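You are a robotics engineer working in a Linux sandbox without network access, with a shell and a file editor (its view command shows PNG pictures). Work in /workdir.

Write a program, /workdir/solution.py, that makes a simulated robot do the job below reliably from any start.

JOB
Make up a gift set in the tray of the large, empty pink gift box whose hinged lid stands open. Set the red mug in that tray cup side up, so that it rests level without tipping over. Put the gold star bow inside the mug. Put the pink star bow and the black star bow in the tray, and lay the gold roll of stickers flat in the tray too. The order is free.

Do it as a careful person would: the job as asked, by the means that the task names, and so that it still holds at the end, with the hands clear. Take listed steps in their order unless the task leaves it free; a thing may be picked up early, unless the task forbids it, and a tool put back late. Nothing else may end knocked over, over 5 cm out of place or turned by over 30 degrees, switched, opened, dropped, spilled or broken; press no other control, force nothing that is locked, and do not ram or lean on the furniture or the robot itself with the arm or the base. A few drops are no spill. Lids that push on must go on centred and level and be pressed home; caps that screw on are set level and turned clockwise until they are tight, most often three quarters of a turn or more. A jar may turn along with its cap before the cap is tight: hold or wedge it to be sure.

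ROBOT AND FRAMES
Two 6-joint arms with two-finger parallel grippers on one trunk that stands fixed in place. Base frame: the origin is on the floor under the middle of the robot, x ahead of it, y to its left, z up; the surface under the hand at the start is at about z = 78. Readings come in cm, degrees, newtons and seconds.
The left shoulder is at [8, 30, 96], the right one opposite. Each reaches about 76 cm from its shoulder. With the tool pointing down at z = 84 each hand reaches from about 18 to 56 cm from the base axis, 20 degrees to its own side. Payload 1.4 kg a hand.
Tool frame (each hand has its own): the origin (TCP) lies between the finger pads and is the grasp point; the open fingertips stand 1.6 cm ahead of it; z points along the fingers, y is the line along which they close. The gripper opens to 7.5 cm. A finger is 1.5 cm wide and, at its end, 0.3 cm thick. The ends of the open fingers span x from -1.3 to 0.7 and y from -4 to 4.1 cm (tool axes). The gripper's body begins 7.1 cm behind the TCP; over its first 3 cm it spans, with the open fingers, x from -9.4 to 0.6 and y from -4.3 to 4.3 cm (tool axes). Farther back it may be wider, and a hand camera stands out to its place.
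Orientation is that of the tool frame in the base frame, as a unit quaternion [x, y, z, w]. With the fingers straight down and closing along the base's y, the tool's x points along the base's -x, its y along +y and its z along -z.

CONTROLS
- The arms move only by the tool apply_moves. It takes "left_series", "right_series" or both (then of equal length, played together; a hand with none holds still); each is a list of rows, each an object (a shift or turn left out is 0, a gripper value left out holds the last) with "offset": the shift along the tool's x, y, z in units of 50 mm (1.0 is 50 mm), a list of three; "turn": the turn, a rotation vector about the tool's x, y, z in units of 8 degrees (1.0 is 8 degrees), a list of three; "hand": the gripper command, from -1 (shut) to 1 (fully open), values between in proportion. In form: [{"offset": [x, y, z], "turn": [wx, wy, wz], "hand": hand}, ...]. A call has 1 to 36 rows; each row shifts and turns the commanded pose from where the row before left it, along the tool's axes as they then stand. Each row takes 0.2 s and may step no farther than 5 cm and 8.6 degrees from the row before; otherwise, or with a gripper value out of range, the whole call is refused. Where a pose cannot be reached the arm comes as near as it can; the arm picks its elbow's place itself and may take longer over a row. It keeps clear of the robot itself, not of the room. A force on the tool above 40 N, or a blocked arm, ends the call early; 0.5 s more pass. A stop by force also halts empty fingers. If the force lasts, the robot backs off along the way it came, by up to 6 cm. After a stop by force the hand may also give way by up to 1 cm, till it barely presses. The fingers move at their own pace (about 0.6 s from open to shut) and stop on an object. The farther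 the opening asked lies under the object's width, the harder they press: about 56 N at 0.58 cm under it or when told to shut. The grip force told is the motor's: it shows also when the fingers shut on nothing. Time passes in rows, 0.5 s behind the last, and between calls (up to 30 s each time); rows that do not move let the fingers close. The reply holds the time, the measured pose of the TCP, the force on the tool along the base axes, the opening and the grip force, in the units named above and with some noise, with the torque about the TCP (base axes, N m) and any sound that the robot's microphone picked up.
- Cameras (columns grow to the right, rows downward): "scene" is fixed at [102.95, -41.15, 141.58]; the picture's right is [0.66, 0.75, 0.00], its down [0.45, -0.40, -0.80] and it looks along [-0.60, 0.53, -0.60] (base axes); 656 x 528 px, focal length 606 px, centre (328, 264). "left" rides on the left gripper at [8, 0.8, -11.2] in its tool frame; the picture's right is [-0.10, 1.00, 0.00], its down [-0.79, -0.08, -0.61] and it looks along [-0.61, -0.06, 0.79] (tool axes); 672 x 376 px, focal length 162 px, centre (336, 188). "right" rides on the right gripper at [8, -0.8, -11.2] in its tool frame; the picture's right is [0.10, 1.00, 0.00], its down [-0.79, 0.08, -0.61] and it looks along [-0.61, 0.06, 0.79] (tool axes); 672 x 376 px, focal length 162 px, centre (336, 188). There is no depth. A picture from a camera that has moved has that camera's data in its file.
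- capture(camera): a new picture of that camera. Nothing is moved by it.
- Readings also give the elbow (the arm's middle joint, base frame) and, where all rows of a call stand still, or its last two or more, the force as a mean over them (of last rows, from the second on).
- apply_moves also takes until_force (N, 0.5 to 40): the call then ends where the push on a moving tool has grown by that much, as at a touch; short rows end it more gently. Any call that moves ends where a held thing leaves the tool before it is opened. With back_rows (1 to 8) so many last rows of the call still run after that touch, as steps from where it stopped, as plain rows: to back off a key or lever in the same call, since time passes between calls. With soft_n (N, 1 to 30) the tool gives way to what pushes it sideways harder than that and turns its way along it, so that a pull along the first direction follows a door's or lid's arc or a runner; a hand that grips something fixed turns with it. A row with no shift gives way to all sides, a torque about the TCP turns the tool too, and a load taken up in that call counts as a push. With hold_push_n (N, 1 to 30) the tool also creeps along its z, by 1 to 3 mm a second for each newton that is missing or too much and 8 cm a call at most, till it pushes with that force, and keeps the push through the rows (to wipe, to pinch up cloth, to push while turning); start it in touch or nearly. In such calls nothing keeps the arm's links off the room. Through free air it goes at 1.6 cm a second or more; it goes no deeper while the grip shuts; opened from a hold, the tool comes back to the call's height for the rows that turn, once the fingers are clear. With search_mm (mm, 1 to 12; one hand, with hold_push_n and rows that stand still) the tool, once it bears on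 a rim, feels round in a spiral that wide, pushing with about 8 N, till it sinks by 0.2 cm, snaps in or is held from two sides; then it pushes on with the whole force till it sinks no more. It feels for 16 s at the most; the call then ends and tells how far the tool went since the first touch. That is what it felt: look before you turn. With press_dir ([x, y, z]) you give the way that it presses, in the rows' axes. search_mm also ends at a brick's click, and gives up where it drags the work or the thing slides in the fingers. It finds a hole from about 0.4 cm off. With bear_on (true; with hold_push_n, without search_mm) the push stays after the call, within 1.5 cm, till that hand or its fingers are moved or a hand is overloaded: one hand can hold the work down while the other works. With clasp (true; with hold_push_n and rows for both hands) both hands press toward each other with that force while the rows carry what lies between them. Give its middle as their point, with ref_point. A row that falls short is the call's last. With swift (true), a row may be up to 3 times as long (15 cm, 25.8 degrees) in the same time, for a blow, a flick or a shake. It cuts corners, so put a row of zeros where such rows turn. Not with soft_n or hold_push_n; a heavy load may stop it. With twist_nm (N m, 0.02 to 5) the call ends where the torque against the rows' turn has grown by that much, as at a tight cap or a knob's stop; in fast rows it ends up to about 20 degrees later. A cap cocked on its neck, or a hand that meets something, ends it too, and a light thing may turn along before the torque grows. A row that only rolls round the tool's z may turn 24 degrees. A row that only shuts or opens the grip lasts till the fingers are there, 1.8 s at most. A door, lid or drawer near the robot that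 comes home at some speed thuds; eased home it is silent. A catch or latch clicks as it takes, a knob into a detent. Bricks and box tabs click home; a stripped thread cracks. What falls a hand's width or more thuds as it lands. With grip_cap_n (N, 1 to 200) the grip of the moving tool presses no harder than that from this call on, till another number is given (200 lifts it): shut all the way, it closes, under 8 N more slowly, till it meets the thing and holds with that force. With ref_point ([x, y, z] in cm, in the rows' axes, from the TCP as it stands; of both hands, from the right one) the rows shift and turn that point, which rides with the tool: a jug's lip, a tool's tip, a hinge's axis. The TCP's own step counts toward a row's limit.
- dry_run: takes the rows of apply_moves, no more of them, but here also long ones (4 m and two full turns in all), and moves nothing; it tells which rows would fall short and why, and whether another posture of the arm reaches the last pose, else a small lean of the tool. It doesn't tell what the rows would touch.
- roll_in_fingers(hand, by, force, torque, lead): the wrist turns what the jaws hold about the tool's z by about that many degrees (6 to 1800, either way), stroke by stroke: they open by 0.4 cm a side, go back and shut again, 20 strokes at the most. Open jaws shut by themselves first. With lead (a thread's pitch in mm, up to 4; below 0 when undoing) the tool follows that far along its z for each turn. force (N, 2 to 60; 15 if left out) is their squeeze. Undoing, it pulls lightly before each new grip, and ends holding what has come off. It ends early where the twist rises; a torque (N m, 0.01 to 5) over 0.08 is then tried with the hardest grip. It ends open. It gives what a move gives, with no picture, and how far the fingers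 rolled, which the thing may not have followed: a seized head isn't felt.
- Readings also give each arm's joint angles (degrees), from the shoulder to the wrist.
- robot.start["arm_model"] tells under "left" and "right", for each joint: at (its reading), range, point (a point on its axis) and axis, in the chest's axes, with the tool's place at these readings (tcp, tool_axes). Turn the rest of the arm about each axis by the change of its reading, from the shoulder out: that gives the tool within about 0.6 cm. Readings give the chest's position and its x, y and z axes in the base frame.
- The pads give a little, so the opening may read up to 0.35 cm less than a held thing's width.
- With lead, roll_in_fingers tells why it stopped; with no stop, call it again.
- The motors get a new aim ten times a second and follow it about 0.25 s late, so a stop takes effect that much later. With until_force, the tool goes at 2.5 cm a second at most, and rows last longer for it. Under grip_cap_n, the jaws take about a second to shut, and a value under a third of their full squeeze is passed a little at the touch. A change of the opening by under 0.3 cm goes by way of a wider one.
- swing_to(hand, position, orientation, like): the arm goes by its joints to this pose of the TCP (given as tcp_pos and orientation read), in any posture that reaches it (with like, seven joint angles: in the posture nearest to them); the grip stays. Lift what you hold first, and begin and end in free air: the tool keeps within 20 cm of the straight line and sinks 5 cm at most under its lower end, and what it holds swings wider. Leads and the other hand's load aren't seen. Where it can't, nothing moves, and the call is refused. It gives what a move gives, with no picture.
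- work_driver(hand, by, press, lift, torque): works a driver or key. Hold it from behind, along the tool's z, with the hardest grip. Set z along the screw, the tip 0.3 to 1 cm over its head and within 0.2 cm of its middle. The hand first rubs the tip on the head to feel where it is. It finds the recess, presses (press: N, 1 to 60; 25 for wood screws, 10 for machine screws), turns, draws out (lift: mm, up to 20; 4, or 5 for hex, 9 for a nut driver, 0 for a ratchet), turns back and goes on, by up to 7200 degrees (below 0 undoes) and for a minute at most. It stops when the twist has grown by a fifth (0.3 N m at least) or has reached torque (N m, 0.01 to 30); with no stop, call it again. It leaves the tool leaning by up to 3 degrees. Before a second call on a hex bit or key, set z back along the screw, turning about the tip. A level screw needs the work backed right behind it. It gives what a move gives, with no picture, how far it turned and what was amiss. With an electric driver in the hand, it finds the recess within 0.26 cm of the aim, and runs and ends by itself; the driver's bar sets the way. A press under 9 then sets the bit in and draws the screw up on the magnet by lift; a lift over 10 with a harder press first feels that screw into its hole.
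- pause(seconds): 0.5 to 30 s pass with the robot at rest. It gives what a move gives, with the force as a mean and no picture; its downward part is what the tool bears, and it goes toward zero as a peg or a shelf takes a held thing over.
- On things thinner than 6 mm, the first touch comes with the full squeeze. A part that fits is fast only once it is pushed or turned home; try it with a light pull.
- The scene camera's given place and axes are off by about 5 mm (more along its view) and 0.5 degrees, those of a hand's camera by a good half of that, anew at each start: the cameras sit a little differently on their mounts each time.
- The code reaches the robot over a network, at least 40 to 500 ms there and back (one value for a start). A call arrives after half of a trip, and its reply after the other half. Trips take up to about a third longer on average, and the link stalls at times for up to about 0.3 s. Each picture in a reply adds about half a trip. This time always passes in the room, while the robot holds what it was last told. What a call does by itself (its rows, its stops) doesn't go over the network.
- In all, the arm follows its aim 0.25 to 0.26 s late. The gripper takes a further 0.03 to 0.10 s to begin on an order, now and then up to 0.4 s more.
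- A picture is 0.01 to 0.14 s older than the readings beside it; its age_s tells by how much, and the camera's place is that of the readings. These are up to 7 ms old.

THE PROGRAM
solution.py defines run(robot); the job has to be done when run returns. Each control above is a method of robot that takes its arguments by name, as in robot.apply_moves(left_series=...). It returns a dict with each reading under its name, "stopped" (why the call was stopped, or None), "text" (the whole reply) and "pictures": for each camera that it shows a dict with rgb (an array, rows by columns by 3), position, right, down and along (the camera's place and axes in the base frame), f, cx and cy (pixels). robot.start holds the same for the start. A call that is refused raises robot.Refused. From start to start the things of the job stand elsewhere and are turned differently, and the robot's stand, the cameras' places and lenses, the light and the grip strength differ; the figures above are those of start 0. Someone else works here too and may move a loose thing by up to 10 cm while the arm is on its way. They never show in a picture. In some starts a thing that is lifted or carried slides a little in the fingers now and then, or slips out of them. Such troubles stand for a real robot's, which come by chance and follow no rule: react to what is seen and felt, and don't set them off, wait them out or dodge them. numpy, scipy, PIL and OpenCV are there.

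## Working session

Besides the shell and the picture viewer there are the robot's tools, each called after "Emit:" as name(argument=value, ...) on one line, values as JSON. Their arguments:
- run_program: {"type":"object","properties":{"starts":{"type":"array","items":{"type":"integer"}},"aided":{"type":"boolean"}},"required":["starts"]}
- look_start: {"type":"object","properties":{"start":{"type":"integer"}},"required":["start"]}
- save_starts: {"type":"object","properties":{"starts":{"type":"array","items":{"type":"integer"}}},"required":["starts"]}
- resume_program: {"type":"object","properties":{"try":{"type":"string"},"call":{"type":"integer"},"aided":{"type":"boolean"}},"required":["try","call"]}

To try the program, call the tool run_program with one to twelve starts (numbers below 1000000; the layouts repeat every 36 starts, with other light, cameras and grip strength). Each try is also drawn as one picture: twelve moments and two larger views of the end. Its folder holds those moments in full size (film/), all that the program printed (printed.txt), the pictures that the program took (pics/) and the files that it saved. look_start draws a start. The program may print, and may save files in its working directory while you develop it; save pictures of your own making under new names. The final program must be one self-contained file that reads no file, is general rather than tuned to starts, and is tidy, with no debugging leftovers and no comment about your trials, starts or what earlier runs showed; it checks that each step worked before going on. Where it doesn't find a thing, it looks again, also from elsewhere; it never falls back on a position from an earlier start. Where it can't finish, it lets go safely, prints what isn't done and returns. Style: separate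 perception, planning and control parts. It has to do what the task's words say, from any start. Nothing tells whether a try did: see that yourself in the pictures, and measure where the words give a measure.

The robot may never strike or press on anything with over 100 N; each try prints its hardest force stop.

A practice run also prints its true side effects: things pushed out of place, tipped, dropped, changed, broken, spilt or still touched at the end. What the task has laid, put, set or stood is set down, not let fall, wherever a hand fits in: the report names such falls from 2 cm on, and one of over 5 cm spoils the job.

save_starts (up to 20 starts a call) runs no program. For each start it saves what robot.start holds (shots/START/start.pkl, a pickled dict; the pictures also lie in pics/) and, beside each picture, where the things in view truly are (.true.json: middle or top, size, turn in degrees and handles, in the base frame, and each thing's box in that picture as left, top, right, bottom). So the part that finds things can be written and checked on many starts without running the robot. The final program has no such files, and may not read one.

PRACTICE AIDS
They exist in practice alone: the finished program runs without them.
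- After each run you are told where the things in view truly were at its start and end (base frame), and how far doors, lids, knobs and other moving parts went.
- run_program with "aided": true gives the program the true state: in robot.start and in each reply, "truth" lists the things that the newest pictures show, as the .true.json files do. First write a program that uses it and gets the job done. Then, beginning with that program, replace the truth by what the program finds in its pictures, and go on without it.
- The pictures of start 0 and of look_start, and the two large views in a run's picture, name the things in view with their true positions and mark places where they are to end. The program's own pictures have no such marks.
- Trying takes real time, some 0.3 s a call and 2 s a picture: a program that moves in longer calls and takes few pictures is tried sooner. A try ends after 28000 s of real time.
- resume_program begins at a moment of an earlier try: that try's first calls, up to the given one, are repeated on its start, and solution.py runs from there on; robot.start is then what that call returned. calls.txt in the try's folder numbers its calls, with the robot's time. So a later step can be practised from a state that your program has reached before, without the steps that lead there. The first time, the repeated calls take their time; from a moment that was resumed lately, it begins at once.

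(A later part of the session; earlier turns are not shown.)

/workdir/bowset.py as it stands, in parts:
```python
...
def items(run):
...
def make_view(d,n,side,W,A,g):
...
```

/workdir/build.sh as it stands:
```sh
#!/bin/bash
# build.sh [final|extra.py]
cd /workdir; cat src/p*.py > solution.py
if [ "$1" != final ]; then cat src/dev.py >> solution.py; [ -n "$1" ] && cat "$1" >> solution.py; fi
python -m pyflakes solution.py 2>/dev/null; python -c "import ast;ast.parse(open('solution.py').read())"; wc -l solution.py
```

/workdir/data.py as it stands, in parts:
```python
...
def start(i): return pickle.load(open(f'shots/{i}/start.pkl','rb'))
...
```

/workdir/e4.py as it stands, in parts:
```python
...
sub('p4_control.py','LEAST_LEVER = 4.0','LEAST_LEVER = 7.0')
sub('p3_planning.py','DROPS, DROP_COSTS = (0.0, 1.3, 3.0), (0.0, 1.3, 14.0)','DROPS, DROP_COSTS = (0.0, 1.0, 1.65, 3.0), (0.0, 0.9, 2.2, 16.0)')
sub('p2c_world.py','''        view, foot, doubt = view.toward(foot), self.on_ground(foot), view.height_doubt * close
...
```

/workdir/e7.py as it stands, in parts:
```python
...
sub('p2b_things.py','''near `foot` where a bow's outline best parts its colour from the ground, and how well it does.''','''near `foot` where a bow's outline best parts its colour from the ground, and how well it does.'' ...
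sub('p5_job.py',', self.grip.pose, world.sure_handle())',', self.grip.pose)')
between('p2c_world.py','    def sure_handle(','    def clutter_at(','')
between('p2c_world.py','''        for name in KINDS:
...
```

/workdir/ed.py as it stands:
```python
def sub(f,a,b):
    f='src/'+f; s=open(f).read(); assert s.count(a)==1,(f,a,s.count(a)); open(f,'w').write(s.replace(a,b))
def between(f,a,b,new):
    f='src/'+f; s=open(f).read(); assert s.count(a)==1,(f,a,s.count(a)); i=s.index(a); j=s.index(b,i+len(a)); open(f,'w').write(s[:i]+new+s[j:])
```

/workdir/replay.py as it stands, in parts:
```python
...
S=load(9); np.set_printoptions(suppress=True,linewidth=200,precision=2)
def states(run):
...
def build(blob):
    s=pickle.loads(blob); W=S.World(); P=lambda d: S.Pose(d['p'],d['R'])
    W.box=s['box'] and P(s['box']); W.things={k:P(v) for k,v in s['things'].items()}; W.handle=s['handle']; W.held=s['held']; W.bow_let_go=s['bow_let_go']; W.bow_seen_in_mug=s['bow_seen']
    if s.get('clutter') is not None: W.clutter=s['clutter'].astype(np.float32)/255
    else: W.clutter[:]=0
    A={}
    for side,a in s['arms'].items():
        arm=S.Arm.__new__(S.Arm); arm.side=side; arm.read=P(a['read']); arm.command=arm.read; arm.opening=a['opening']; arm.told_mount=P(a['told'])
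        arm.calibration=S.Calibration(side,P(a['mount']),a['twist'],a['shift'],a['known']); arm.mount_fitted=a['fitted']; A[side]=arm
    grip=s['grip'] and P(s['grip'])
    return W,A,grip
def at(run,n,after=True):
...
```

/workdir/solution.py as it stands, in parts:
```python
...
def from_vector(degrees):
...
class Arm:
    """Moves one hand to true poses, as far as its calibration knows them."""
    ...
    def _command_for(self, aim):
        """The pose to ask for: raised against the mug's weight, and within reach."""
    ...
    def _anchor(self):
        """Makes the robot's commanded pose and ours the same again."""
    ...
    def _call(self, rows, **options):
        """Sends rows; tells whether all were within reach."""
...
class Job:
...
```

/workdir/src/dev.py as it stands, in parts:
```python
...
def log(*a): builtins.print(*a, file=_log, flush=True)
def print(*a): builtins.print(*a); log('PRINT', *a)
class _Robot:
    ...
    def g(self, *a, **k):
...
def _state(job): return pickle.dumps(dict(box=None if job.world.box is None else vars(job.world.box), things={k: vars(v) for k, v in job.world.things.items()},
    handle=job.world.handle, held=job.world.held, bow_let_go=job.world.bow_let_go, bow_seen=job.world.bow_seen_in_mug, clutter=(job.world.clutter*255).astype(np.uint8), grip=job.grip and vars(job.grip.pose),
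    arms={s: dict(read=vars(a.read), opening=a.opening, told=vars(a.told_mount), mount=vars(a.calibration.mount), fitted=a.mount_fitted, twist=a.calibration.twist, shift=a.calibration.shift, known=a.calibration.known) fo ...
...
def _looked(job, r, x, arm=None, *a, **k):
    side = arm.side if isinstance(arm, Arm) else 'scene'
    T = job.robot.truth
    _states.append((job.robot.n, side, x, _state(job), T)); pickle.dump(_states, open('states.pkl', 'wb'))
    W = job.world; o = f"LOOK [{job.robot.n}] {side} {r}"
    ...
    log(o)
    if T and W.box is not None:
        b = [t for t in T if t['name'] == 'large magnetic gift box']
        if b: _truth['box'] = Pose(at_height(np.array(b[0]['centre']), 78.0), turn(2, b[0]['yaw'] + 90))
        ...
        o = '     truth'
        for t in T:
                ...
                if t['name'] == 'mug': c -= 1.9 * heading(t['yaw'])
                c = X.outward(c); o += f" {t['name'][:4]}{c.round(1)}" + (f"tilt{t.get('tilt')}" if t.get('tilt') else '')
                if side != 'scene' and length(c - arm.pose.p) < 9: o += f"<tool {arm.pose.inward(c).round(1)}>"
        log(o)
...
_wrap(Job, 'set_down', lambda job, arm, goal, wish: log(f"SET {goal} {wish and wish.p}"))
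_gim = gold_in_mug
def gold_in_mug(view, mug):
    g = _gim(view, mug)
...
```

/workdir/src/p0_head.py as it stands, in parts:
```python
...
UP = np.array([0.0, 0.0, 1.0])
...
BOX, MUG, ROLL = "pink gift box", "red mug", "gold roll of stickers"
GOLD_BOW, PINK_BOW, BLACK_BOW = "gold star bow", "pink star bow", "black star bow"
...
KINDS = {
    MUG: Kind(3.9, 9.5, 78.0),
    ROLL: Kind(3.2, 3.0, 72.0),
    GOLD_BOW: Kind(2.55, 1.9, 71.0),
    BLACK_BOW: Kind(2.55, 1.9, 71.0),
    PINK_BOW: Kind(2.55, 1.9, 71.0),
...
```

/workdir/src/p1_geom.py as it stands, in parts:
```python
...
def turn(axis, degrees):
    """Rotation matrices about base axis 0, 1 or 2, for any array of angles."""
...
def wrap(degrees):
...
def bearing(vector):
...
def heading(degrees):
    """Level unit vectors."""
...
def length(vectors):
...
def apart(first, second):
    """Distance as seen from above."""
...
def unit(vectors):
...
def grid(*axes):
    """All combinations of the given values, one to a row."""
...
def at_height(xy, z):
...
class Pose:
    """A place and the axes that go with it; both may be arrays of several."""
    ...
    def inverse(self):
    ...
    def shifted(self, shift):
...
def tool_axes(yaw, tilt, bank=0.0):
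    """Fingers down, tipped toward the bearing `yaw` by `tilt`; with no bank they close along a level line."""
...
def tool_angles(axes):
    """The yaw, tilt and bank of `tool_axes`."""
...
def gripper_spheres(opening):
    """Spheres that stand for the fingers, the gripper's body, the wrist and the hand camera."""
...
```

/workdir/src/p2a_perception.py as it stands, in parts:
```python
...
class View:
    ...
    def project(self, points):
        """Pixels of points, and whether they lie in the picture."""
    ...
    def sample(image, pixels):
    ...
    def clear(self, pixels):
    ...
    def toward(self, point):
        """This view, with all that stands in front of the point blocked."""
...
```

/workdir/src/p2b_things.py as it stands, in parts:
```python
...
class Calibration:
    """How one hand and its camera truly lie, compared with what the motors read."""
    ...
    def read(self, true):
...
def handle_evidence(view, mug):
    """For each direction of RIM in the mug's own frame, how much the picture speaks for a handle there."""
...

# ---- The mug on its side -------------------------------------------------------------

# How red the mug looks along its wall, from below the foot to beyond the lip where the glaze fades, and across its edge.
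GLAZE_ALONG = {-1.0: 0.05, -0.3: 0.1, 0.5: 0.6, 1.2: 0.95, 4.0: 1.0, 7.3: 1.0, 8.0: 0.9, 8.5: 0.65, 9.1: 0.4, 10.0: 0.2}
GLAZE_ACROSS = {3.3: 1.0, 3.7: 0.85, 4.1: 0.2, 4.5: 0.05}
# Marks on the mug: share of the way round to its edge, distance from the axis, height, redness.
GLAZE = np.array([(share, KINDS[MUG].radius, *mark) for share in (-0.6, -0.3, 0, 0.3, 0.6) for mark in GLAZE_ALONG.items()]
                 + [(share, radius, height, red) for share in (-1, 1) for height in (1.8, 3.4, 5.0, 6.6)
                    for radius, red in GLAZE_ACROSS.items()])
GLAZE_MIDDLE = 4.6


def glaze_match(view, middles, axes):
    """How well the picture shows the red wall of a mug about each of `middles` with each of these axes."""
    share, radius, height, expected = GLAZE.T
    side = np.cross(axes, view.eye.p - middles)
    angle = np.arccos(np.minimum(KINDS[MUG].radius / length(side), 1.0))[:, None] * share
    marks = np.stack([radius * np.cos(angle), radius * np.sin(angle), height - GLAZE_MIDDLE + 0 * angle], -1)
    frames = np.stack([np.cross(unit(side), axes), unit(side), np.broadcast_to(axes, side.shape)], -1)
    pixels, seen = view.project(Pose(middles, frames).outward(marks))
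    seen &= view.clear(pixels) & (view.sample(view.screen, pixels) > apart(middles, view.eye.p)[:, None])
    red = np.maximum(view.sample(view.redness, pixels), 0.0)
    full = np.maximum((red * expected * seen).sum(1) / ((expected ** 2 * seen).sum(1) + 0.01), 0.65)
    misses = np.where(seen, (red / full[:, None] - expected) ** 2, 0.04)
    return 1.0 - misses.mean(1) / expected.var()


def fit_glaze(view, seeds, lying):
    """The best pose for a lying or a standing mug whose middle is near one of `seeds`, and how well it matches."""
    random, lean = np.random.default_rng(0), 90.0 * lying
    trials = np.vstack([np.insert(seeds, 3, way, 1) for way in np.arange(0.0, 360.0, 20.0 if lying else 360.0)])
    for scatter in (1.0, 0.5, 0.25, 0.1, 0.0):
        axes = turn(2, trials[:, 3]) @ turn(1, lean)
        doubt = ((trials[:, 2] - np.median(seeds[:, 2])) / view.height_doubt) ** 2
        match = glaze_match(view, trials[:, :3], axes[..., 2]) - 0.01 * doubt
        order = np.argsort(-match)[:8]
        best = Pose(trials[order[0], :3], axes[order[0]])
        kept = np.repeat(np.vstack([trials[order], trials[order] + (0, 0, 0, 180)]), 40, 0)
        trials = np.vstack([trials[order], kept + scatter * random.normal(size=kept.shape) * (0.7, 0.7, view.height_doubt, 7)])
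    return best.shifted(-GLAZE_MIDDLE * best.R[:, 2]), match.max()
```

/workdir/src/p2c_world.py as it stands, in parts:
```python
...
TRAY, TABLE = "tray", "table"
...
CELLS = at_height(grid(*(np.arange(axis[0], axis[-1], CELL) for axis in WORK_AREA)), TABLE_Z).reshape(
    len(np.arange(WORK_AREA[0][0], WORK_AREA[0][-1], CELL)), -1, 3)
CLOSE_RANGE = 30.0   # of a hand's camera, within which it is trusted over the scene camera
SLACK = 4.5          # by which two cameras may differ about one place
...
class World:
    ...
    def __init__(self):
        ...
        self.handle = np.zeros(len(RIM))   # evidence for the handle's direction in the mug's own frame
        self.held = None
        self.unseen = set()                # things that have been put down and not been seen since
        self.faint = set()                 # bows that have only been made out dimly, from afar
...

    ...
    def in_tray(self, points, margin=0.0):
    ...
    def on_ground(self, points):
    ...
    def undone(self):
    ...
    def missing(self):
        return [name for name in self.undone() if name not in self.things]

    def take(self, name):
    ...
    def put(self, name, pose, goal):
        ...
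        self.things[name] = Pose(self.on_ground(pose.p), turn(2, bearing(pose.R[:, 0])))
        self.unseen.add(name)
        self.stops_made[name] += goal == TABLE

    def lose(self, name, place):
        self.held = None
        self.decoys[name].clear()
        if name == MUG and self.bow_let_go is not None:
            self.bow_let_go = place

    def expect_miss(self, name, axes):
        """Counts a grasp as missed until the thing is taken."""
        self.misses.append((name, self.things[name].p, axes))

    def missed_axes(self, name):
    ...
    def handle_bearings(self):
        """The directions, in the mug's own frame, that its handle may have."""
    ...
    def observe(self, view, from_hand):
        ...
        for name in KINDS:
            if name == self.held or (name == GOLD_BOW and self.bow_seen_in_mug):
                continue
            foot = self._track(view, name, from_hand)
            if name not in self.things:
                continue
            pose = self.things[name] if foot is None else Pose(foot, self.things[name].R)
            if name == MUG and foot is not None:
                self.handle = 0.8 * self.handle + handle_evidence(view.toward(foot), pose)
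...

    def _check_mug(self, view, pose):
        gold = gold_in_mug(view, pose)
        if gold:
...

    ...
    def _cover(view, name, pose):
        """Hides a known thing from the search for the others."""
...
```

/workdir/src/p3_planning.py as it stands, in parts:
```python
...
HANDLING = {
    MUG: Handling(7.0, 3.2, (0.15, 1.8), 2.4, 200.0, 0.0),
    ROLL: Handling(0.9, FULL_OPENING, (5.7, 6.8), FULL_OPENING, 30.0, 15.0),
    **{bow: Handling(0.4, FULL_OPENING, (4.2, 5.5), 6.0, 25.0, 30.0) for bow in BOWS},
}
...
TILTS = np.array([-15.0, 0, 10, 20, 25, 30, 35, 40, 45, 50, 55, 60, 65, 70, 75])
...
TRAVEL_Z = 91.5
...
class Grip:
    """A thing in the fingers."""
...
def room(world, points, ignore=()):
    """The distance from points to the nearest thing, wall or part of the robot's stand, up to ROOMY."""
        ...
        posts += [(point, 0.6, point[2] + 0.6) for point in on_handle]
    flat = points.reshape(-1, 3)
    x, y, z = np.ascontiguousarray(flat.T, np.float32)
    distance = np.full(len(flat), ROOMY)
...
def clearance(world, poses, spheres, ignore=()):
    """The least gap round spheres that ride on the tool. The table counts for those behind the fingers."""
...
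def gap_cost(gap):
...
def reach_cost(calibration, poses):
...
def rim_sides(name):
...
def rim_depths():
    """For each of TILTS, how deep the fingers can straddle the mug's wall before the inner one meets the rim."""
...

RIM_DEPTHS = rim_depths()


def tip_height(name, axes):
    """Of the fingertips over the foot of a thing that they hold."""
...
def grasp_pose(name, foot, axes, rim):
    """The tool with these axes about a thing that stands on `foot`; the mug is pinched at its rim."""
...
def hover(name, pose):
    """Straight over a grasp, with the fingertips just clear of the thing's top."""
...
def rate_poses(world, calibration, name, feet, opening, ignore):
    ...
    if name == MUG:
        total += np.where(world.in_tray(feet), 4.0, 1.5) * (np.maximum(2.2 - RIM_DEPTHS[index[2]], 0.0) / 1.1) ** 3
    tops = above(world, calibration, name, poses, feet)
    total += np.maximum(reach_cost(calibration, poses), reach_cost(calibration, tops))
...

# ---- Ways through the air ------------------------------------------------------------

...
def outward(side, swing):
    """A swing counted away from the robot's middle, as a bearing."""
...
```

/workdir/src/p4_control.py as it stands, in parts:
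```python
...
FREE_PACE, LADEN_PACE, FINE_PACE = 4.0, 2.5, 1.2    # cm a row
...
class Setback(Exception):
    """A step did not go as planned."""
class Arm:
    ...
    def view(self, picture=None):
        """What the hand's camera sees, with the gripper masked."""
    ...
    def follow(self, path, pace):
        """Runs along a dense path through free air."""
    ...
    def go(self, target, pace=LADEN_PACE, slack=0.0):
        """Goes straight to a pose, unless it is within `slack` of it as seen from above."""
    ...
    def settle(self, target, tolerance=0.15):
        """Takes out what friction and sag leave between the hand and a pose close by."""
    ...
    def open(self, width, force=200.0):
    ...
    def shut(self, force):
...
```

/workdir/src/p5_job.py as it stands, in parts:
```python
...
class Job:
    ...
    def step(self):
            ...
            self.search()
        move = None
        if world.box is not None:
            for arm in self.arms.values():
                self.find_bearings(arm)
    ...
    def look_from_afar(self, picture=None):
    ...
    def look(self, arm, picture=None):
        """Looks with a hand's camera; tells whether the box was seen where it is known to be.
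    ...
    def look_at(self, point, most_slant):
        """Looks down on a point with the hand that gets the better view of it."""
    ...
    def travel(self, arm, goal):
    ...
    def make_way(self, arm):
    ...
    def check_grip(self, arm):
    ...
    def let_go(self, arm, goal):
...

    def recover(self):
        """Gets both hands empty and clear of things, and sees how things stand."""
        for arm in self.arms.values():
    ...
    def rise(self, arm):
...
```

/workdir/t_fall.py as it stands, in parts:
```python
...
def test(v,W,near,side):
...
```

View /workdir/v/a.png

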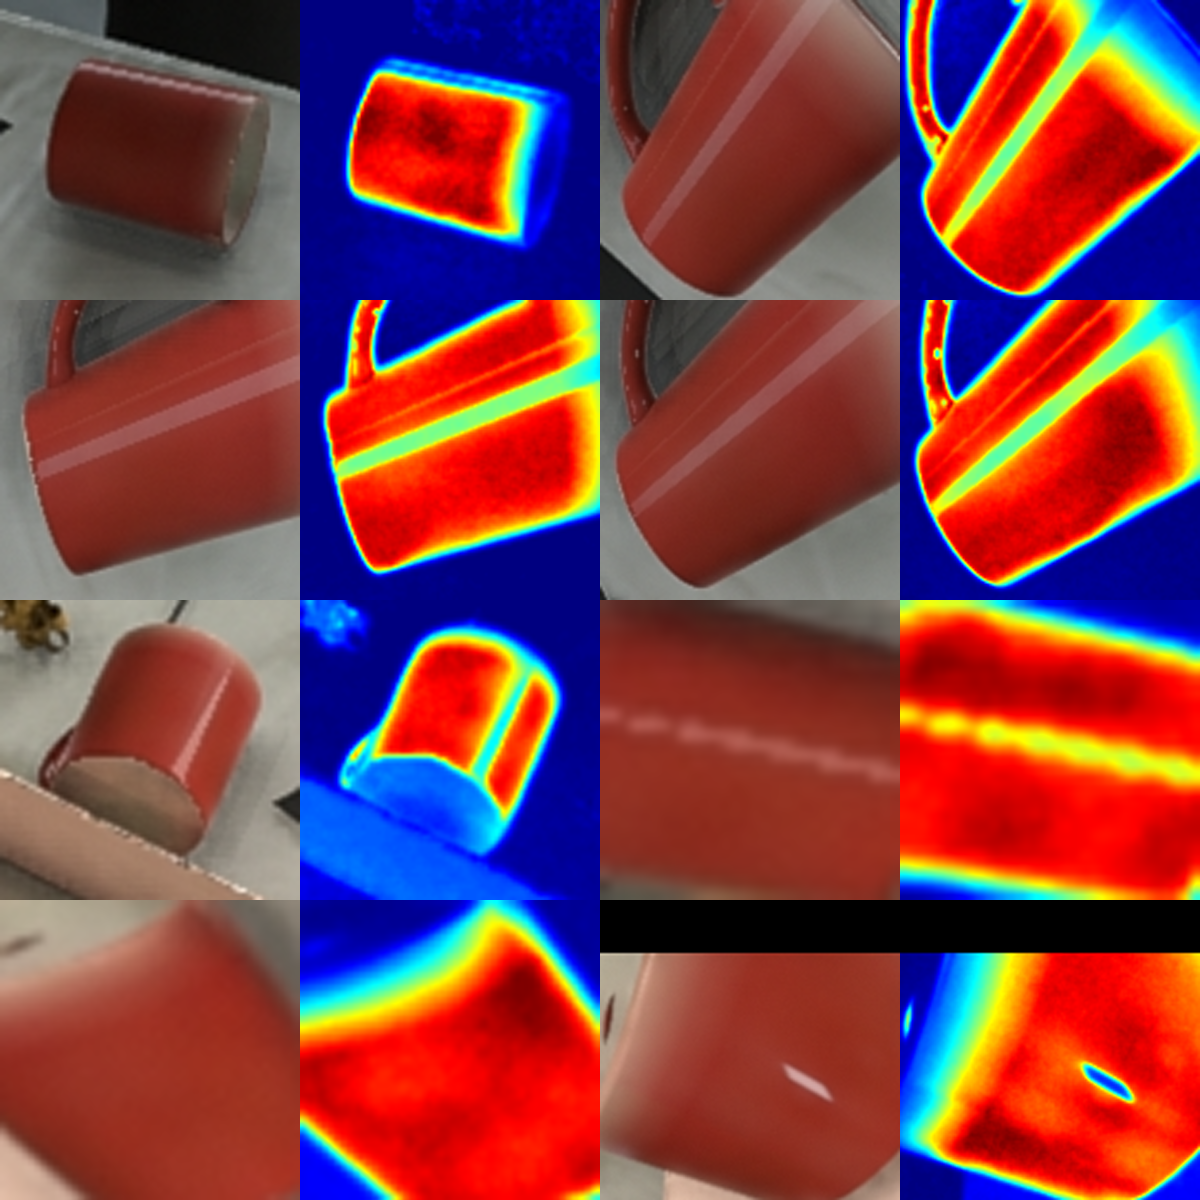

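```bash
cd /workdir && cat > t_fall3.py <<'E'
from t_fall import *
hs=np.arange(-1.0,10.9,0.3); np.set_printoptions(linewidth=250)
print('     ',hs.round(1))
for run,ns,true in (('045_start633',(198,207,233,311,337),97),('033_start267',(264,294,298),-158)):
    d,st=states(run)
    for n,side,b,a,T in st:
        if n not in ns: continue
        m=[t for t in T if t['name']=='mug'][0]; W,A,g=build(a); v=make_view(d,n,side,W,A,g)
        c=np.array(m['centre'])-1.72*S.heading(m['yaw'])
        (p,s),_=test(v,W,c,side); ax=p.R[:,2]; mid=p.p+4.6*ax
        if ax@S.heading(true)<0: ax=-ax
        sd=np.cross(ax,v.eye.p-mid); ang=np.arccos(3.9/S.length(sd)); sd=S.unit(sd); near=np.cross(sd,ax)
        print(n,side,'eye along',((v.eye.p-mid)@ax).round(1),'z',mid[2].round(1))
        for sh in (-0.4,0.4):
            P=mid+3.9*(np.cos(ang*sh)*near+np.sin(ang*sh)*sd)+(hs[:,None]-4.6)*ax
            r=v.sample(v.redness,v.project(P)[0]); print('   ',' '.join('%2d'%x for x in np.clip(100*r/np.median(r[10:26]),-9,99)))
E
python3 t_fall3.py
```

```text
      [-1.  -0.7 -0.4 -0.1  0.2  0.5  0.8  1.1  1.4  1.7  2.   2.3  2.6  2.9  3.2  3.5  3.8  4.1  4.4  4.7  5.   5.3  5.6  5.9  6.2  6.5  6.8  7.1  7.4  7.7  8.   8.3  8.6  8.9  9.2  9.5  9.8 10.1 10.4 10.7]
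198 scene eye along 21.7 z 80.4
     0  0  0  2 17 75 99 99 99 99 97 98 97 96 99 99 99 99 99 99 98 99 99 99 99 99 99 99 99 99 92 83 72 56 43 31 18 11 11 10
     0  0  0  1 14 61 92 94 94 95 97 96 96 96 98 96 97 99 99 99 99 99 99 99 99 99 99 99 99 99 99 91 82 70 58 49 30 14 12 15
207 left eye along 5.6 z 81.4
     0  1  1  0  3 38 99 99 99 99 99 98 97 96 94 95 96 97 99 99 99 99 99 99 99 99 99 99 99 99 94 82 70 55 41 28 21  5  0  1
     1  1  0  1  7 56 99 99 99 99 99 99 99 99 99 99 99 97 98 99 99 99 99 99 99 99 99 99 99 99 91 79 69 55 42 29 21  3  0  0
233 left eye along -1.1 z 80.9
     0  0  0  4 59 99 99 99 99 99 99 97 97 98 98 97 99 99 99 99 99 99 99 99 99 99 99 99 99 99 97 86 74 62 46 33 23  1  0  0
     0  0  0  9 85 99 99 99 99 99 99 99 99 99 98 98 98 98 98 99 97 98 99 99 99 99 99 99 99 99 97 85 75 63 47 35 25  3  0  0
311 left eye along 3.1 z 81.2
     0  0  0  6 68 99 99 99 99 99 98 95 95 95 95 96 97 99 99 99 99 99 99 99 99 99 99 99 99 99 91 80 69 55 42 33 25 19  1  0
     1  1  1  6 74 99 99 99 99 99 99 99 99 99 98 99 98 98 97 99 99 99 99 99 99 99 99 99 99 99 88 77 68 53 39 29 18  1  1  1
337 right eye along -15.9 z 82.0
    15 16 14 15 65 99 99 99 99 99 99 97 97 98 97 98 98 99 99 99 99 99 99 99 99 99 99 99 99 99 94 84 72 60 45 31 18  9  3  0
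    15 15 15 25 94 91 84 84 82 88 91 95 98 98 98 98 99 99 99 99 99 99 99 99 99 99 99 99 93 70 43 49 55 63 65 57 45 30 15  6
264 scene eye along -76.1 z 81.6
    26 26 29 44 77 98 99 99 99 99 99 99 99 99 99 99 98 98 99 99 99 99 99 99 99 99 99 99 99 99 93 83 70 56 42 28 18  9  3  1
    32 31 31 31 36 54 80 95 99 99 99 99 99 98 97 99 99 99 99 99 99 99 99 99 99 99 99 99 99 99 93 82 71 55 39 22 10  4  1  0
294 right eye along 18.5 z 81.1
    15 16 18 25 42 70 92 99 99 99 99 99 99 99 99 99 99 99 99 99 99 98 97 96 97 98 99 99 99 97 86 75 60 46 33 22 13  9  8  8
    16 16 18 28 48 74 90 94 96 96 96 96 95 95 96 97 98 99 99 99 99 99 99 99 99 99 99 99 99 99 97 88 77 65 54 41 19  5  4  6
298 right eye along 8.4 z 81.3
    13 13 13 14 20 57 89 94 95 96 97 97 97 97 98 98 97 99 99 99 99 99 99 99 99 99 99 99 99 99 97 85 73 60 44 33 24 15  7  7
    16 15 16 16 24 71 89 92 92 93 92 91 94 95 98 98 98 99 99 99 99 99 99 99 99 99 99 99 99 99 99 99 96 88 81 66 53 40 30  9
```

```bash
cd /workdir && python3 - <<'E'
from ed import sub, between
s=open('src/p2b_things.py').read()
s=s[:s.index('# ---- The mug on its side')]+'''# ---- The mug on its side -------------------------------------------------------------

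# How red the mug looks by the height over its foot (the glaze fades toward the lip), and across its edge.
GLAZE_ALONG = {-0.8: 0.1, -0.25: 0.12, 0.35: 0.9, 0.9: 1.0, 4.0: 1.0, 7.2: 1.0, 7.9: 0.83, 8.4: 0.62, 8.9: 0.38,
               9.3: 0.22, 10.0: 0.08}
GLAZE_ACROSS = {3.1: 0.95, 3.6: 0.8, 4.05: 0.15, 4.5: 0.05}
# Marks on the mug: share of the way round to its edge, distance from its axis, height, redness.
GLAZE = np.array([(share, KINDS[MUG].radius, *mark) for share in np.linspace(-0.6, 0.6, 5)
                  for mark in GLAZE_ALONG.items()]
                 + [(share, radius, height, red) for share in (-1, 1) for height in (1.8, 3.4, 5.0, 6.6)
                    for radius, red in GLAZE_ACROSS.items()])
GLAZE_MIDDLE = 4.4


def glaze_match(view, middles, axes):
    """How well the picture shows the red wall of a mug about each of `middles` with each of these axes."""
    share, radius, height, expected = GLAZE.T
    side = np.cross(axes, view.eye.p - middles)
    angle = np.arccos(np.minimum(KINDS[MUG].radius / length(side), 1.0))[:, None] * share
    marks = at_height(radius[:, None] * heading(np.degrees(angle)), height - GLAZE_MIDDLE)
    frames = np.stack([np.cross(unit(side), axes), unit(side), axes], -1)
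    pixels, seen = view.project(Pose(middles, frames).outward(marks))
    seen &= view.clear(pixels) & (view.sample(view.screen, pixels) > apart(middles, view.eye.p)[:, None])
    red = np.maximum(view.sample(view.redness, pixels), 0.0)
    full = np.maximum((red * expected * seen).sum(1) / (seen @ expected ** 2 + 0.01), 0.65)
    misses = np.where(seen, (red / full[:, None] - expected) ** 2, 0.08)
    return 1.0 - misses.mean(1) / expected.var()


def fit_glaze(view, grounds, lying, height_doubt):
    """The best pose for a mug that lies or stands near one of these places on the ground, and how well it matches."""
    seeds = grounds + UP * (KINDS[MUG].radius if lying else GLAZE_MIDDLE)
    pixels, seen = view.project(seeds)
    seeds = seeds[seen & (view.sample(view.member[MUG], pixels) > 0.5)]
    if not len(seeds):
        return None, 0.0
    random = np.random.default_rng(0)
    ways = np.arange(0.0, 360.0, 20.0 if lying else 360.0)
    trials = np.vstack([np.c_[seeds, np.tile((0.0, way), (len(seeds), 1))] for way in ways])   # place, rise, bearing
    for scatter in (1.0, 0.5, 0.3, 0.15, 0.0):
        poses = Pose(trials[:, :3] + height_doubt * trials[:, 3:4] * UP, turn(2, trials[:, 4]) @ turn(1, 90.0 * lying))
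        match = glaze_match(view, poses.p, poses.R[..., 2]) - 0.01 * trials[:, 3] ** 2
        best = trials[np.argsort(-match)[:6]]
        around = np.repeat(np.vstack([best, best + (0, 0, 0, 0, 180)]), 50, 0)
        trials = np.vstack([best, around + scatter * random.normal(size=around.shape) * (0.7, 0.7, 0.0, 1.0, 7.0)])
    pose = poses[match.argmax()]
    return pose.shifted(-GLAZE_MIDDLE * pose.R[:, 2]), match.max()
'''
open('src/p2b_things.py','w').write(s)
E
cat > t_fall.py <<'E'
from bowset import *
import time
def test(v,W,near,side):
    ground=W.on_ground(S.CELLS[::2,::2].reshape(-1,3)); ground=ground[S.apart(ground,near)<9]
    return [S.fit_glaze(v,ground,lying,0.0 if side=='scene' else 0.5) for lying in (True,False)]
if __name__=='__main__':
  for run in sys.argv[1:]:
    d,st=states(run)
    for n,side,b,a,T in st:
        m=[t for t in T or [] if t['name']=='mug']
        if not m or not m[0].get('tilt',0)>60 or n>345: continue
        m=m[0]; W,A,g=build(a); v=make_view(d,n,side,W,A,g)
        c=np.array(m['centre'])-1.72*S.heading(m['yaw'])
        t=time.time(); (p,s),(q,u)=test(v,W,c,side)
        print(n,side,'true',c[:2].round(1),m['yaw'],'| lying %.2f'%s, p and (p.outward(4.75*S.UP).round(1),round(float(S.bearing(p.R[:,2])))),'stand %.2f'%u,'%.2fs'%(time.time()-t))
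E
python3 t_fall.py 045_start633 033_start267 | sed 's/array//'
```

```text
190 scene true [43.2 11. ] -176.0 | lying 0.77 (([41.3,  9.8, 81.9]), 111) stand 0.45 0.16s
192 scene true [43.2 11. ] -177.0 | lying 0.78 (([42.5, 11.3, 81.9]), 95) stand 0.25 0.15s
198 scene true [43.2 11. ] -177.0 | lying 0.78 (([42.5, 11.3, 81.9]), 95) stand 0.24 0.19s
203 left true [43.2 11. ] -177.0 | lying 0.66 (([42.3, 11. , 81.2]), 97) stand 0.25 0.16s
207 left true [43.2 11. ] -177.0 | lying 0.86 (([42.7, 10.8, 81.5]), 94) stand 0.46 0.17s
209 left true [43.2 11. ] -177.0 | lying 0.87 (([42.8, 10.8, 81.5]), 93) stand 0.46 0.18s
229 scene true [44.1 11.4] -172.0 | lying 0.82 (([43.3, 11.7, 81.9]), 100) stand 0.34 0.21s
233 left true [44.1 11.4] -172.0 | lying 0.90 (([44. , 11.1, 81.4]), 94) stand 0.46 0.16s
235 left true [44.1 11.4] -172.0 | lying 0.90 (([44.1, 11. , 81.6]), 94) stand 0.47 0.22s
255 scene true [44.2 11.7] -172.0 | lying 0.81 (([43.4, 11.9, 81.9]), 101) stand 0.33 0.15s
259 left true [44.2 11.7] -172.0 | lying 0.70 (([44.4, 10.4, 81.2]), 96) stand 0.48 0.17s
261 left true [44.2 11.7] -172.0 | lying 0.67 (([44.1, 10.8, 81.4]), 97) stand 0.49 0.17s
280 scene true [44.2 11.7] -172.0 | lying 0.82 (([43.4, 11.9, 81.9]), 100) stand 0.32 0.18s
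283 scene true [44.2 11.7] -172.0 | lying 0.81 (([43.4, 11.8, 81.9]), 100) stand 0.32 0.17s
288 scene true [44.2 11.7] -172.0 | lying 0.81 (([43.4, 11.9, 81.9]), 100) stand 0.33 0.16s
293 left true [44.2 11.7] -172.0 | lying 0.70 (([42.9, 12.1, 82. ]), 106) stand 0.23 0.15s
297 left true [44.2 11.7] -172.0 | lying 0.88 (([43.6, 11.5, 81.5]), 98) stand 0.46 0.16s
299 left true [44.2 11.7] -172.0 | lying 0.88 (([43.8, 11.4, 81.3]), 98) stand 0.46 0.23s
307 scene true [44.2 11.6] -172.0 | lying 0.81 (([43.4, 11.9, 81.9]), 101) stand 0.34 0.19s
311 left true [44.2 11.6] -172.0 | lying 0.87 (([43.9, 11.8, 81.6]), 94) stand 0.46 0.15s
313 left true [44.2 11.6] -172.0 | lying 0.92 (([44. , 11.7, 81.5]), 95) stand 0.47 0.16s
331 scene true [44.6 12.6] -170.0 | lying 0.80 (([43.8, 12.9, 81.9]), 101) stand 0.32 0.17s
337 right true [44.6 12.6] -170.0 | lying 0.71 (([44. , 12.6, 82.3]), 103) stand -0.14 0.15s
338 scene true [44.6 12.6] -170.0 | lying 0.80 (([43.8, 12.8, 81.9]), 103) stand 0.31 0.24s
341 scene true [44.6 12.6] -170.0 | lying 0.81 (([43.8, 12.8, 81.9]), 103) stand 0.33 0.23s
260 scene true [ 57.  -52.4] -68.0 | lying 0.81 (([ 58.9, -51.8,  81.9]), -158) stand -0.21 0.14s
264 scene true [ 57.  -52.4] -68.0 | lying 0.81 (([ 58.9, -51.8,  81.9]), -159) stand -0.21 0.15s
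269 scene true [ 57.  -52.4] -68.0 | lying 0.81 (([ 58.9, -51.8,  81.9]), -158) stand -0.20 0.15s
274 left true [ 57.  -52.4] -68.0 | lying 0.89 (([ 58.9, -52.9,  81.7]), -156) stand 0.28 0.19s
277 left true [ 57.  -52.4] -68.0 | lying 0.00 None stand 0.00 0.00s
280 left true [ 57.  -52.4] -68.0 | lying 0.00 None stand 0.00 0.00s
283 left true [ 57.  -52.4] -68.0 | lying 0.90 (([ 58.7, -52.8,  81.7]), -158) stand 0.16 0.18s
286 left true [ 57.  -52.4] -68.0 | lying 0.70 (([ 58.8, -55. ,  82.2]), -154) stand 0.54 0.18s
289 left true [ 57.  -52.4] -68.0 | lying 0.00 None stand 0.00 0.00s
294 right true [ 57.  -52.4] -68.0 | lying 0.91 (([ 59.1, -52.5,  81.4]), -157) stand 0.29 0.16s
298 right true [ 57.  -52.4] -68.0 | lying 0.77 (([ 58.7, -52.2,  81.6]), -160) stand 0.47 0.15s
300 right true [ 57.  -52.4] -68.0 | lying 0.76 (([ 59.2, -52.4,  81.4]), -156) stand 0.47 0.15s
319 scene true [ 57.  -52.4] -68.0 | lying 0.80 (([ 58.9, -51.8,  81.9]), -159) stand -0.21 0.14s
323 right true [ 57.  -52.4] -68.0 | lying 0.58 (([ 60.7, -50.2,  81. ]), 6) stand 0.44 0.14s
325 right true [ 57.  -52.4] -68.0 | lying 0.36 (([ 67.4, -48.7,  81.2]), 16) stand 0.20 0.13s
342 scene true [ 57.  -52.4] -68.0 | lying 0.81 (([ 58.8, -51.8,  81.9]), -158) stand -0.20 0.14s
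```

```bash
cd /workdir && python3 - <<'E'
from ed import sub, between
# ---- world
sub('p2c_world.py','''        self.held = None
        self.unseen = set()  ''','''        self.fallen = None                 # pose of the mug's foot while it lies on its side, and not among the things
        self.mug_left_at = None            # where the mug last left the fingers or escaped them
        self.held = None
        self.unseen = set()  ''')
sub('p2c_world.py','''        return [name for name in self.undone() if name not in self.things]
''','''        return [name for name in self.undone() if name not in self.things and not (name == MUG and self.fallen)]
''')
sub('p2c_world.py','''        self.unseen.add(name)
        self.stops_made[name] += goal == TABLE

    def lose(self, name, place):
        self.held = None
        self.decoys[name].clear()
        if name == MUG and self.bow_let_go is not None:
            self.bow_let_go = place
''','''        self.unseen.add(name)
        self.stops_made[name] += goal == TABLE
        if name == MUG:
            self.mug_left_at = pose.p

    def lose(self, name, place):
        self.held = None
        self.decoys[name].clear()
        if name == MUG:
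            self.mug_left_at = place
        if name == MUG and self.bow_let_go is not None:
            self.bow_let_go = place
''')
sub('p2c_world.py','''            if name == self.held or (name == GOLD_BOW and self.bow_seen_in_mug):
                continue
''','''            if name == self.held or (name == GOLD_BOW and self.bow_seen_in_mug):
                continue
            if name == MUG and self._track_fallen(view, from_hand):
                self.handle = 0.8 * self.handle + handle_evidence(view.toward(self.fallen.p), self.fallen)
                self._cover(view, MUG, self.fallen)
                continue
''')
sub('p2c_world.py','''    def _check_mug(self, view, pose):
''','''    def _track_fallen(self, view, from_hand):
        """Tells whether the mug lies on its side, which it only can once it has been handled, and follows it there."""
        if self.mug_left_at is None:
            return False
        known, grounds = self.fallen or self.things.get(MUG), self.on_ground(CELLS[::2, ::2].reshape(-1, 3))
        near = apart(grounds, known.outward(GLAZE_MIDDLE * UP)) < 8.0 if known else apart(grounds, self.mug_left_at) < 25.0
        if from_hand:
            near &= apart(grounds, view.eye.p) < CLOSE_RANGE
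        doubt = from_hand * max(view.height_doubt, 0.4)
        (pose, lying), (_, standing) = (fit_glaze(view, grounds[near], way, doubt) for way in (True, False))
        if standing > max(0.65, lying + 0.1):
            self.fallen = None
        elif lying > max(0.65, standing + 0.2):
            if self.fallen is None or apart(pose.p, self.fallen.p) > SLACK:
                self.fallen, self.handle[:], self.bow_seen_in_mug = pose, 0.0, False
                self.things.pop(MUG, None)
            elif from_hand and lying > 0.75:
                self.fallen = pose
        return self.fallen is not None

    def _check_mug(self, view, pose):
''')
# ---- planning
sub('p3_planning.py','''    flat = points.reshape(-1, 3)
    x, y, z =''','''    if world.fallen and MUG not in ignore:
        radius = KINDS[MUG].radius
        posts += [(middle, radius, middle[2] + radius) for middle in world.fallen.outward(np.outer((2.0, 7.5), UP))]
    flat = points.reshape(-1, 3)
    x, y, z =''')
sub('p3_planning.py','''        total += np.where(world.in_tray(feet), 4.0, 1.5) * (np.maximum(2.2 - RIM_DEPTHS[index[2]], 0.0) / 1.1) ** 3
''','''        total += np.where(world.in_tray(feet), 4.0, 1.5) * SHALLOWNESS[index[2]]
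''')
sub('p3_planning.py','''RIM_DEPTHS = rim_depths()
''','''RIM_DEPTHS = rim_depths()
SHALLOWNESS = (np.maximum(2.2 - RIM_DEPTHS, 0.0) / 1.1) ** 3
''')
sub('p3_planning.py','''# ---- Ways through the air ---''','''# ---- Standing the mug up again -------------------------------------------------------

@dataclass
class Righting:
    """One hand pinches the rim of the fallen mug and swings it up about the edge of its foot."""
    side: str
    hold: Pose     # of the tool, in the mug's frame
    rim: int
    twist: float   # by which the mug is turned about the upright on the way
    draw: float    # by which its foot is drawn toward where its mouth was
    cost: float


def swung_up(mug, twist, draw, shares):
    """The poses of the fallen mug at these shares of its way up."""
    way, radius = bearing(mug.R[:, 2]), KINDS[MUG].radius
    axes = turn(2, way + twist * shares) @ turn(1, 90.0 * (1.0 - shares))
    edge = mug.outward((radius, 0.0, 0.0)) + (draw * shares)[..., None] * heading(way)
    return Pose(edge - radius * axes[..., 0], axes)


def before_mouth(mug, hold):
    """The tool's poses on its way to the fallen mug's rim: high up, and just outside its mouth."""
    outside = mug @ hover(MUG, hold).shifted(0.7 * UP)
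    return Pose(at_height(outside.p, np.maximum(outside.p[..., 2] + 3.0, TRAVEL_Z)), outside.R), outside


def plan_righting(world, calibration):
    """The best way for one hand to stand the mug up; its cost is infinite if there is none."""
    pinch, tilt, rim = grid(np.arange(80, 281, 10), np.arange(len(TILTS)), rim_sides(MUG)).astype(int).T
    holds = grasp_pose(MUG, np.zeros(3), tool_axes(pinch - 90.0 * rim, TILTS[tilt]), rim)
    spheres = gripper_spheres(HANDLING[MUG].approach)

    def rate(poses):
        return reach_cost(calibration, poses) + gap_cost(clearance(world, poses, spheres, (MUG,)))

    cost = np.max([rate(poses) for poses in (world.fallen @ holds, *before_mouth(world.fallen, holds))], 0)
    cost += 6.0 * SHALLOWNESS[tilt] + 20.0 * (np.abs(wrap(pinch[:, None] - world.handle_bearings())).min(1) < 50.0)
    index = np.argsort(cost)[:80]
    twist, draw = grid(np.arange(-90.0, 91.0, 30.0), (0.0, 8.0)).T
    mugs = swung_up(world.fallen, twist[:, None], draw[:, None], np.linspace(0.2, 1.0, 5))
    gap = room(world, mugs.p[:, -1] + UP, (MUG,)) - KINDS[MUG].radius
    cost = (cost[index, None] + rate(mugs @ holds[index, None, None]).max(-1)
            + np.minimum(gap_cost(gap), 30.0) + (twist / 60) ** 2 + 0.3 * draw)
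    hold, way = np.unravel_index(cost.argmin(), cost.shape)
    return Righting(calibration.side, holds[index[hold]], rim[index[hold]], twist[way], draw[way], cost[hold, way])


# ---- Ways through the air ---''')
# ---- job
sub('p5_job.py','''        move = None
        if world.box is not None:
''','''        if world.fallen and self.right_mug():
            return True
        move = None
        if world.box is not None:
''')
sub('p5_job.py','''    def recover(self):
''','''    def right_mug(self):
        """Stands the fallen mug up again; tells whether a hand could try."""
        world = self.world
        self.look_at(world.fallen.outward(GLAZE_MIDDLE * UP), 35.0)
        if not world.fallen:
            return True
        planned = world.fallen
        plan = min((plan_righting(world, arm.calibration) for arm in self.arms.values()), key=lambda plan: plan.cost)
        if not np.isfinite(plan.cost):
            return False
        arm = self.arms[plan.side]

        def mug():
            if not world.fallen or apart(world.fallen.p, planned.p) > SLACK:
                raise Setback(f"the {MUG} is not where it was")
            return world.fallen

        self.make_way(arm)
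        arm.open(HANDLING[MUG].approach)
        self.travel(arm, before_mouth(mug(), plan.hold)[0])
        self.look(arm)
        top, outside = before_mouth(mug(), plan.hold)
        arm.go(top, slack=1.0)
        arm.go(outside)
        self.look(arm)
        outside, lying = before_mouth(mug(), plan.hold)[1], mug()
        arm.settle(outside)
        world.fallen, world.mug_left_at = None, lying.p
        arm.go(lying @ plan.hold, FINE_PACE)
        arm.settle(lying @ plan.hold)
        arm.shut(HANDLING[MUG].force)
        if not arm.holds(MUG):
            arm.open(HANDLING[MUG].approach)
            arm.go(outside, FINE_PACE)
            raise Setback(f"the fingers did not get the {MUG}")
        self.grip, world.held = Grip(MUG, plan.side, plan.hold.inverse(), plan.rim), MUG
        arm.follow(swung_up(lying, plan.twist, plan.draw, np.linspace(0.0, 1.0, 61)) @ plan.hold, FINE_PACE)
        self.check_grip(arm)
        self.let_go(arm, TABLE)
        self.rise(arm)
        self.look(arm)
        self.look_from_afar()
        return True

    def recover(self):
''')
E
cat > t_right.py <<'E'
from replay import *
import time
d,e,(W,A,g)=at('045_start633',198); W.things.pop(S.MUG,None)
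cals=[S.Calibration(s) for s in S.SIDES]
for x,y in ((30,0),(43,11),(55,10),(65,15),(45,30),(60,30),(72,22),(70,-5)):
    row=[]
    for phi in range(0,360,30):
        R=S.turn(2,phi)@S.turn(1,90); W.fallen=S.Pose(np.array([x,y,81.9])-4.75*R[:,2],R)
        W.handle=20.*(np.abs(S.wrap(S.bearing(S.RIM)-65))<6); t=time.time()
        p=min((S.plan_righting(W,c) for c in cals),key=lambda p:p.cost)
        yw,tl,_=S.tool_angles(p.hold.R)
        row.append('%4.1f%s%3d/%3d'%(p.cost,p.side[0],(yw+90*p.rim)%360,round(tl)) if np.isfinite(p.cost) else '     --     ')
    print((x,y),' '.join(row),'%.1f'%(time.time()-t))
E
python3 t_right.py
```

```text
Traceback (most recent call last):
  File "/workdir/t_right.py", line 10, in <module>
    p=min((S.plan_righting(W,c) for c in cals),key=lambda p:p.cost)
  File "/workdir/t_right.py", line 10, in <genexpr>
    p=min((S.plan_righting(W,c) for c in cals),key=lambda p:p.cost)
           ~~~~~~~~~~~~~~~^^^^^
  File "/workdir/src/p3_planning.py", line 473, in plan_righting
    cost = np.max([rate(poses) for poses in (world.fallen @ holds, *before_mouth(world.fallen, holds))], 0)
                                                                    ~~~~~~~~~~~~^^^^^^^^^^^^^^^^^^^^^
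  File "/workdir/src/p3_planning.py", line 460, in before_mouth
    outside = mug @ hover(MUG, hold).shifted(0.7 * UP)
                    ~~~~~^^^^^^^^^^^
  File "/workdir/src/p3_planning.py", line 168, in hover
    return pose.shifted(UP * (KINDS[name].height - tip_height(name, pose.R) + 1.3))
                        ~~~^~~~~~~~~~~~~~~~~~~~~~~~~~~~~~~~~~~~~~~~~~~~~~~~~~~~~~~
ValueError: operands could not be broadcast together with shapes (3,) (630,) 
```

```bash
cd /workdir && python3 - <<'E'
from ed import sub
sub('p3_planning.py','''    return pose.shifted(UP * (KINDS[name].height - tip_height(name, pose.R) + 1.3))
''','''    return pose.shifted(np.multiply.outer(KINDS[name].height - tip_height(name, pose.R) + 1.3, UP))
''')
E
python3 t_right.py
```

```text
(30, 0)  3.2l210/ 60  0.2l200/ 40  0.0l200/ 40  0.4l220/ 40  1.5r239/ 60      --           --           --       1.5l120/ 60  0.4r140/ 40  0.0r160/ 40  0.2r160/ 40 0.2
(43, 11)      --       0.7l200/ 60  0.0l229/ 50  0.0l219/ 45  0.6l210/ 55  1.1r229/ 60  2.7r229/ 60  0.9l120/ 60  0.0l160/ 45  0.1l160/ 55  0.0r170/ 50  1.6r150/ 60 0.1
(55, 10)      --       3.9l180/ 65  0.0l200/ 50  0.0l189/ 45  0.6l200/ 55  1.5r180/ 55  1.1l160/ 50  0.2l150/ 50  0.0l180/ 40  0.3l170/ 55  3.9r180/ 65      --      0.2
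(65, 15)      --           --       1.7l180/ 60  1.2l190/ 55  2.6l190/ 55  3.4l189/ 50  2.3l170/ 55  1.0l170/ 50  0.1l180/ 55 17.1l180/ 75      --           --      0.2
(45, 30)      --           --       0.2l210/ 55  0.0l250/ 50  0.0l219/ 45  4.2l160/-15 11.1r190/ 70  4.2l200/-15  0.0l140/ 50  0.0l160/ 40  0.2l150/ 55 17.1r180/ 75 0.1
(60, 30)      --           --       1.5l180/ 60  0.0l200/ 40  0.2l189/ 50  1.0l200/ 50  2.4l170/ 45  1.0l160/ 50  0.2l170/ 45  0.0l180/ 50  7.8l160/ 70      --      0.2
(72, 22)      --           --           --       0.6l180/ 55  1.7l180/ 60  3.5l180/ 50  3.9l180/ 55  2.2l180/ 60  0.6l180/ 55      --           --           --      0.2
(70, -5)      --           --           --           --           --           --           --           --           --           --           --           --      0.4
```

```bash
cd /workdir && python3 - <<'E'
from ed import sub
sub('dev.py','''held=job.world.held,''','''held=job.world.held, fallen=job.world.fallen and vars(job.world.fallen), left_at=job.world.mug_left_at,''')
sub('dev.py','''    log(o)
    if T and W.box''','''    if W.fallen: o += f" FALLEN {W.fallen.outward(4.75 * UP).round(1)} {bearing(W.fallen.R[:, 2]):.0f} {W.handle_bearings()}"
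    log(o)
    if T and W.box''')
sub('dev.py','''+ (f"tilt{t.get('tilt')}" if t.get('tilt') else '')''','''+ (f"tilt{t.get('tilt')} yaw{t['yaw']}" if t.get('tilt') else '')''')
sub('dev.py','''_gim = gold_in_mug
''','''_pr = plan_righting
def plan_righting(world, calibration):
    p = _pr(world, calibration); yw, tl, _ = tool_angles(p.hold.R)
    log(f"PICK righting {p.side} pinch {(yw + 90 * p.rim) % 360:.0f} tilt {tl:.0f} rim {p.rim} twist {p.twist} draw {p.draw} cost {p.cost:.1f} tool {tool_angles((world.fallen @ p.hold).R).round()}")
    return p
_gim = gold_in_mug
''')
s=open('replay.py').read()
s=s.replace("    if s.get('clutter') is not None","    W.fallen=s.get('fallen') and P(s['fallen']); W.mug_left_at=s.get('left_at')\n    if s.get('clutter') is not None"); open('replay.py','w').write(s)
E
cat > x_topple.py <<'E'

# experiment: the mug is dropped, tilted, once on its way
_job = {}
_init = Job.__init__
def _init2(job, robot):
    _init(job, robot); _job.clear(); _job['j'] = job; _job['rng'] = np.random.default_rng(int(robot.start['pictures']['scene']['rgb'][::37, ::41].sum()))
    _job['done'] = False
Job.__init__ = _init2
_follow0 = Arm.follow
def _follow1(arm, path, pace):
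    job, rng = _job['j'], _job['rng']; g = job.grip
    if g is None or g.name != MUG or _job['done']: return _follow0(arm, path, pace)
    _job['done'] = True
    feet = (path @ g.pose).p
    ok = np.flatnonzero(~job.world.in_tray(feet, -9.0)); k = int(rng.choice(ok)) if len(ok) else 0
    if k > 1: _follow0(arm, path[:k], pace)
    for _ in range(200):
        pose = Pose(at_height(arm.pose.p, 92.0), from_vector(40.0 * heading(rng.uniform(0, 360))) @ arm.pose.R)
        if reach_cost(arm.calibration, pose) < 3 and clearance(job.world, pose, gripper_spheres(3.0), (MUG,)) > 2: arm.go(pose); break
    log('PRINT INJECT', arm.pose.p)
    arm._call([{'hand': 2 * 3.0 / 7.5 - 1}, {}, {}, {}])
    arm._call([{'hand': -1.0}], grip_cap_n=200.0); arm._call([{}] * 4)
    arm.bears_mug = False
    arm.aim, arm.command, arm.adrift = arm.read, arm._command_for(arm.read), True
    arm._anchor()
    raise Setback('injected drop')
Arm.follow = _follow1
E
./build.sh && cat x_topple.py >> solution.py && python3 -c "import solution"
```

```text
2438 solution.py
```

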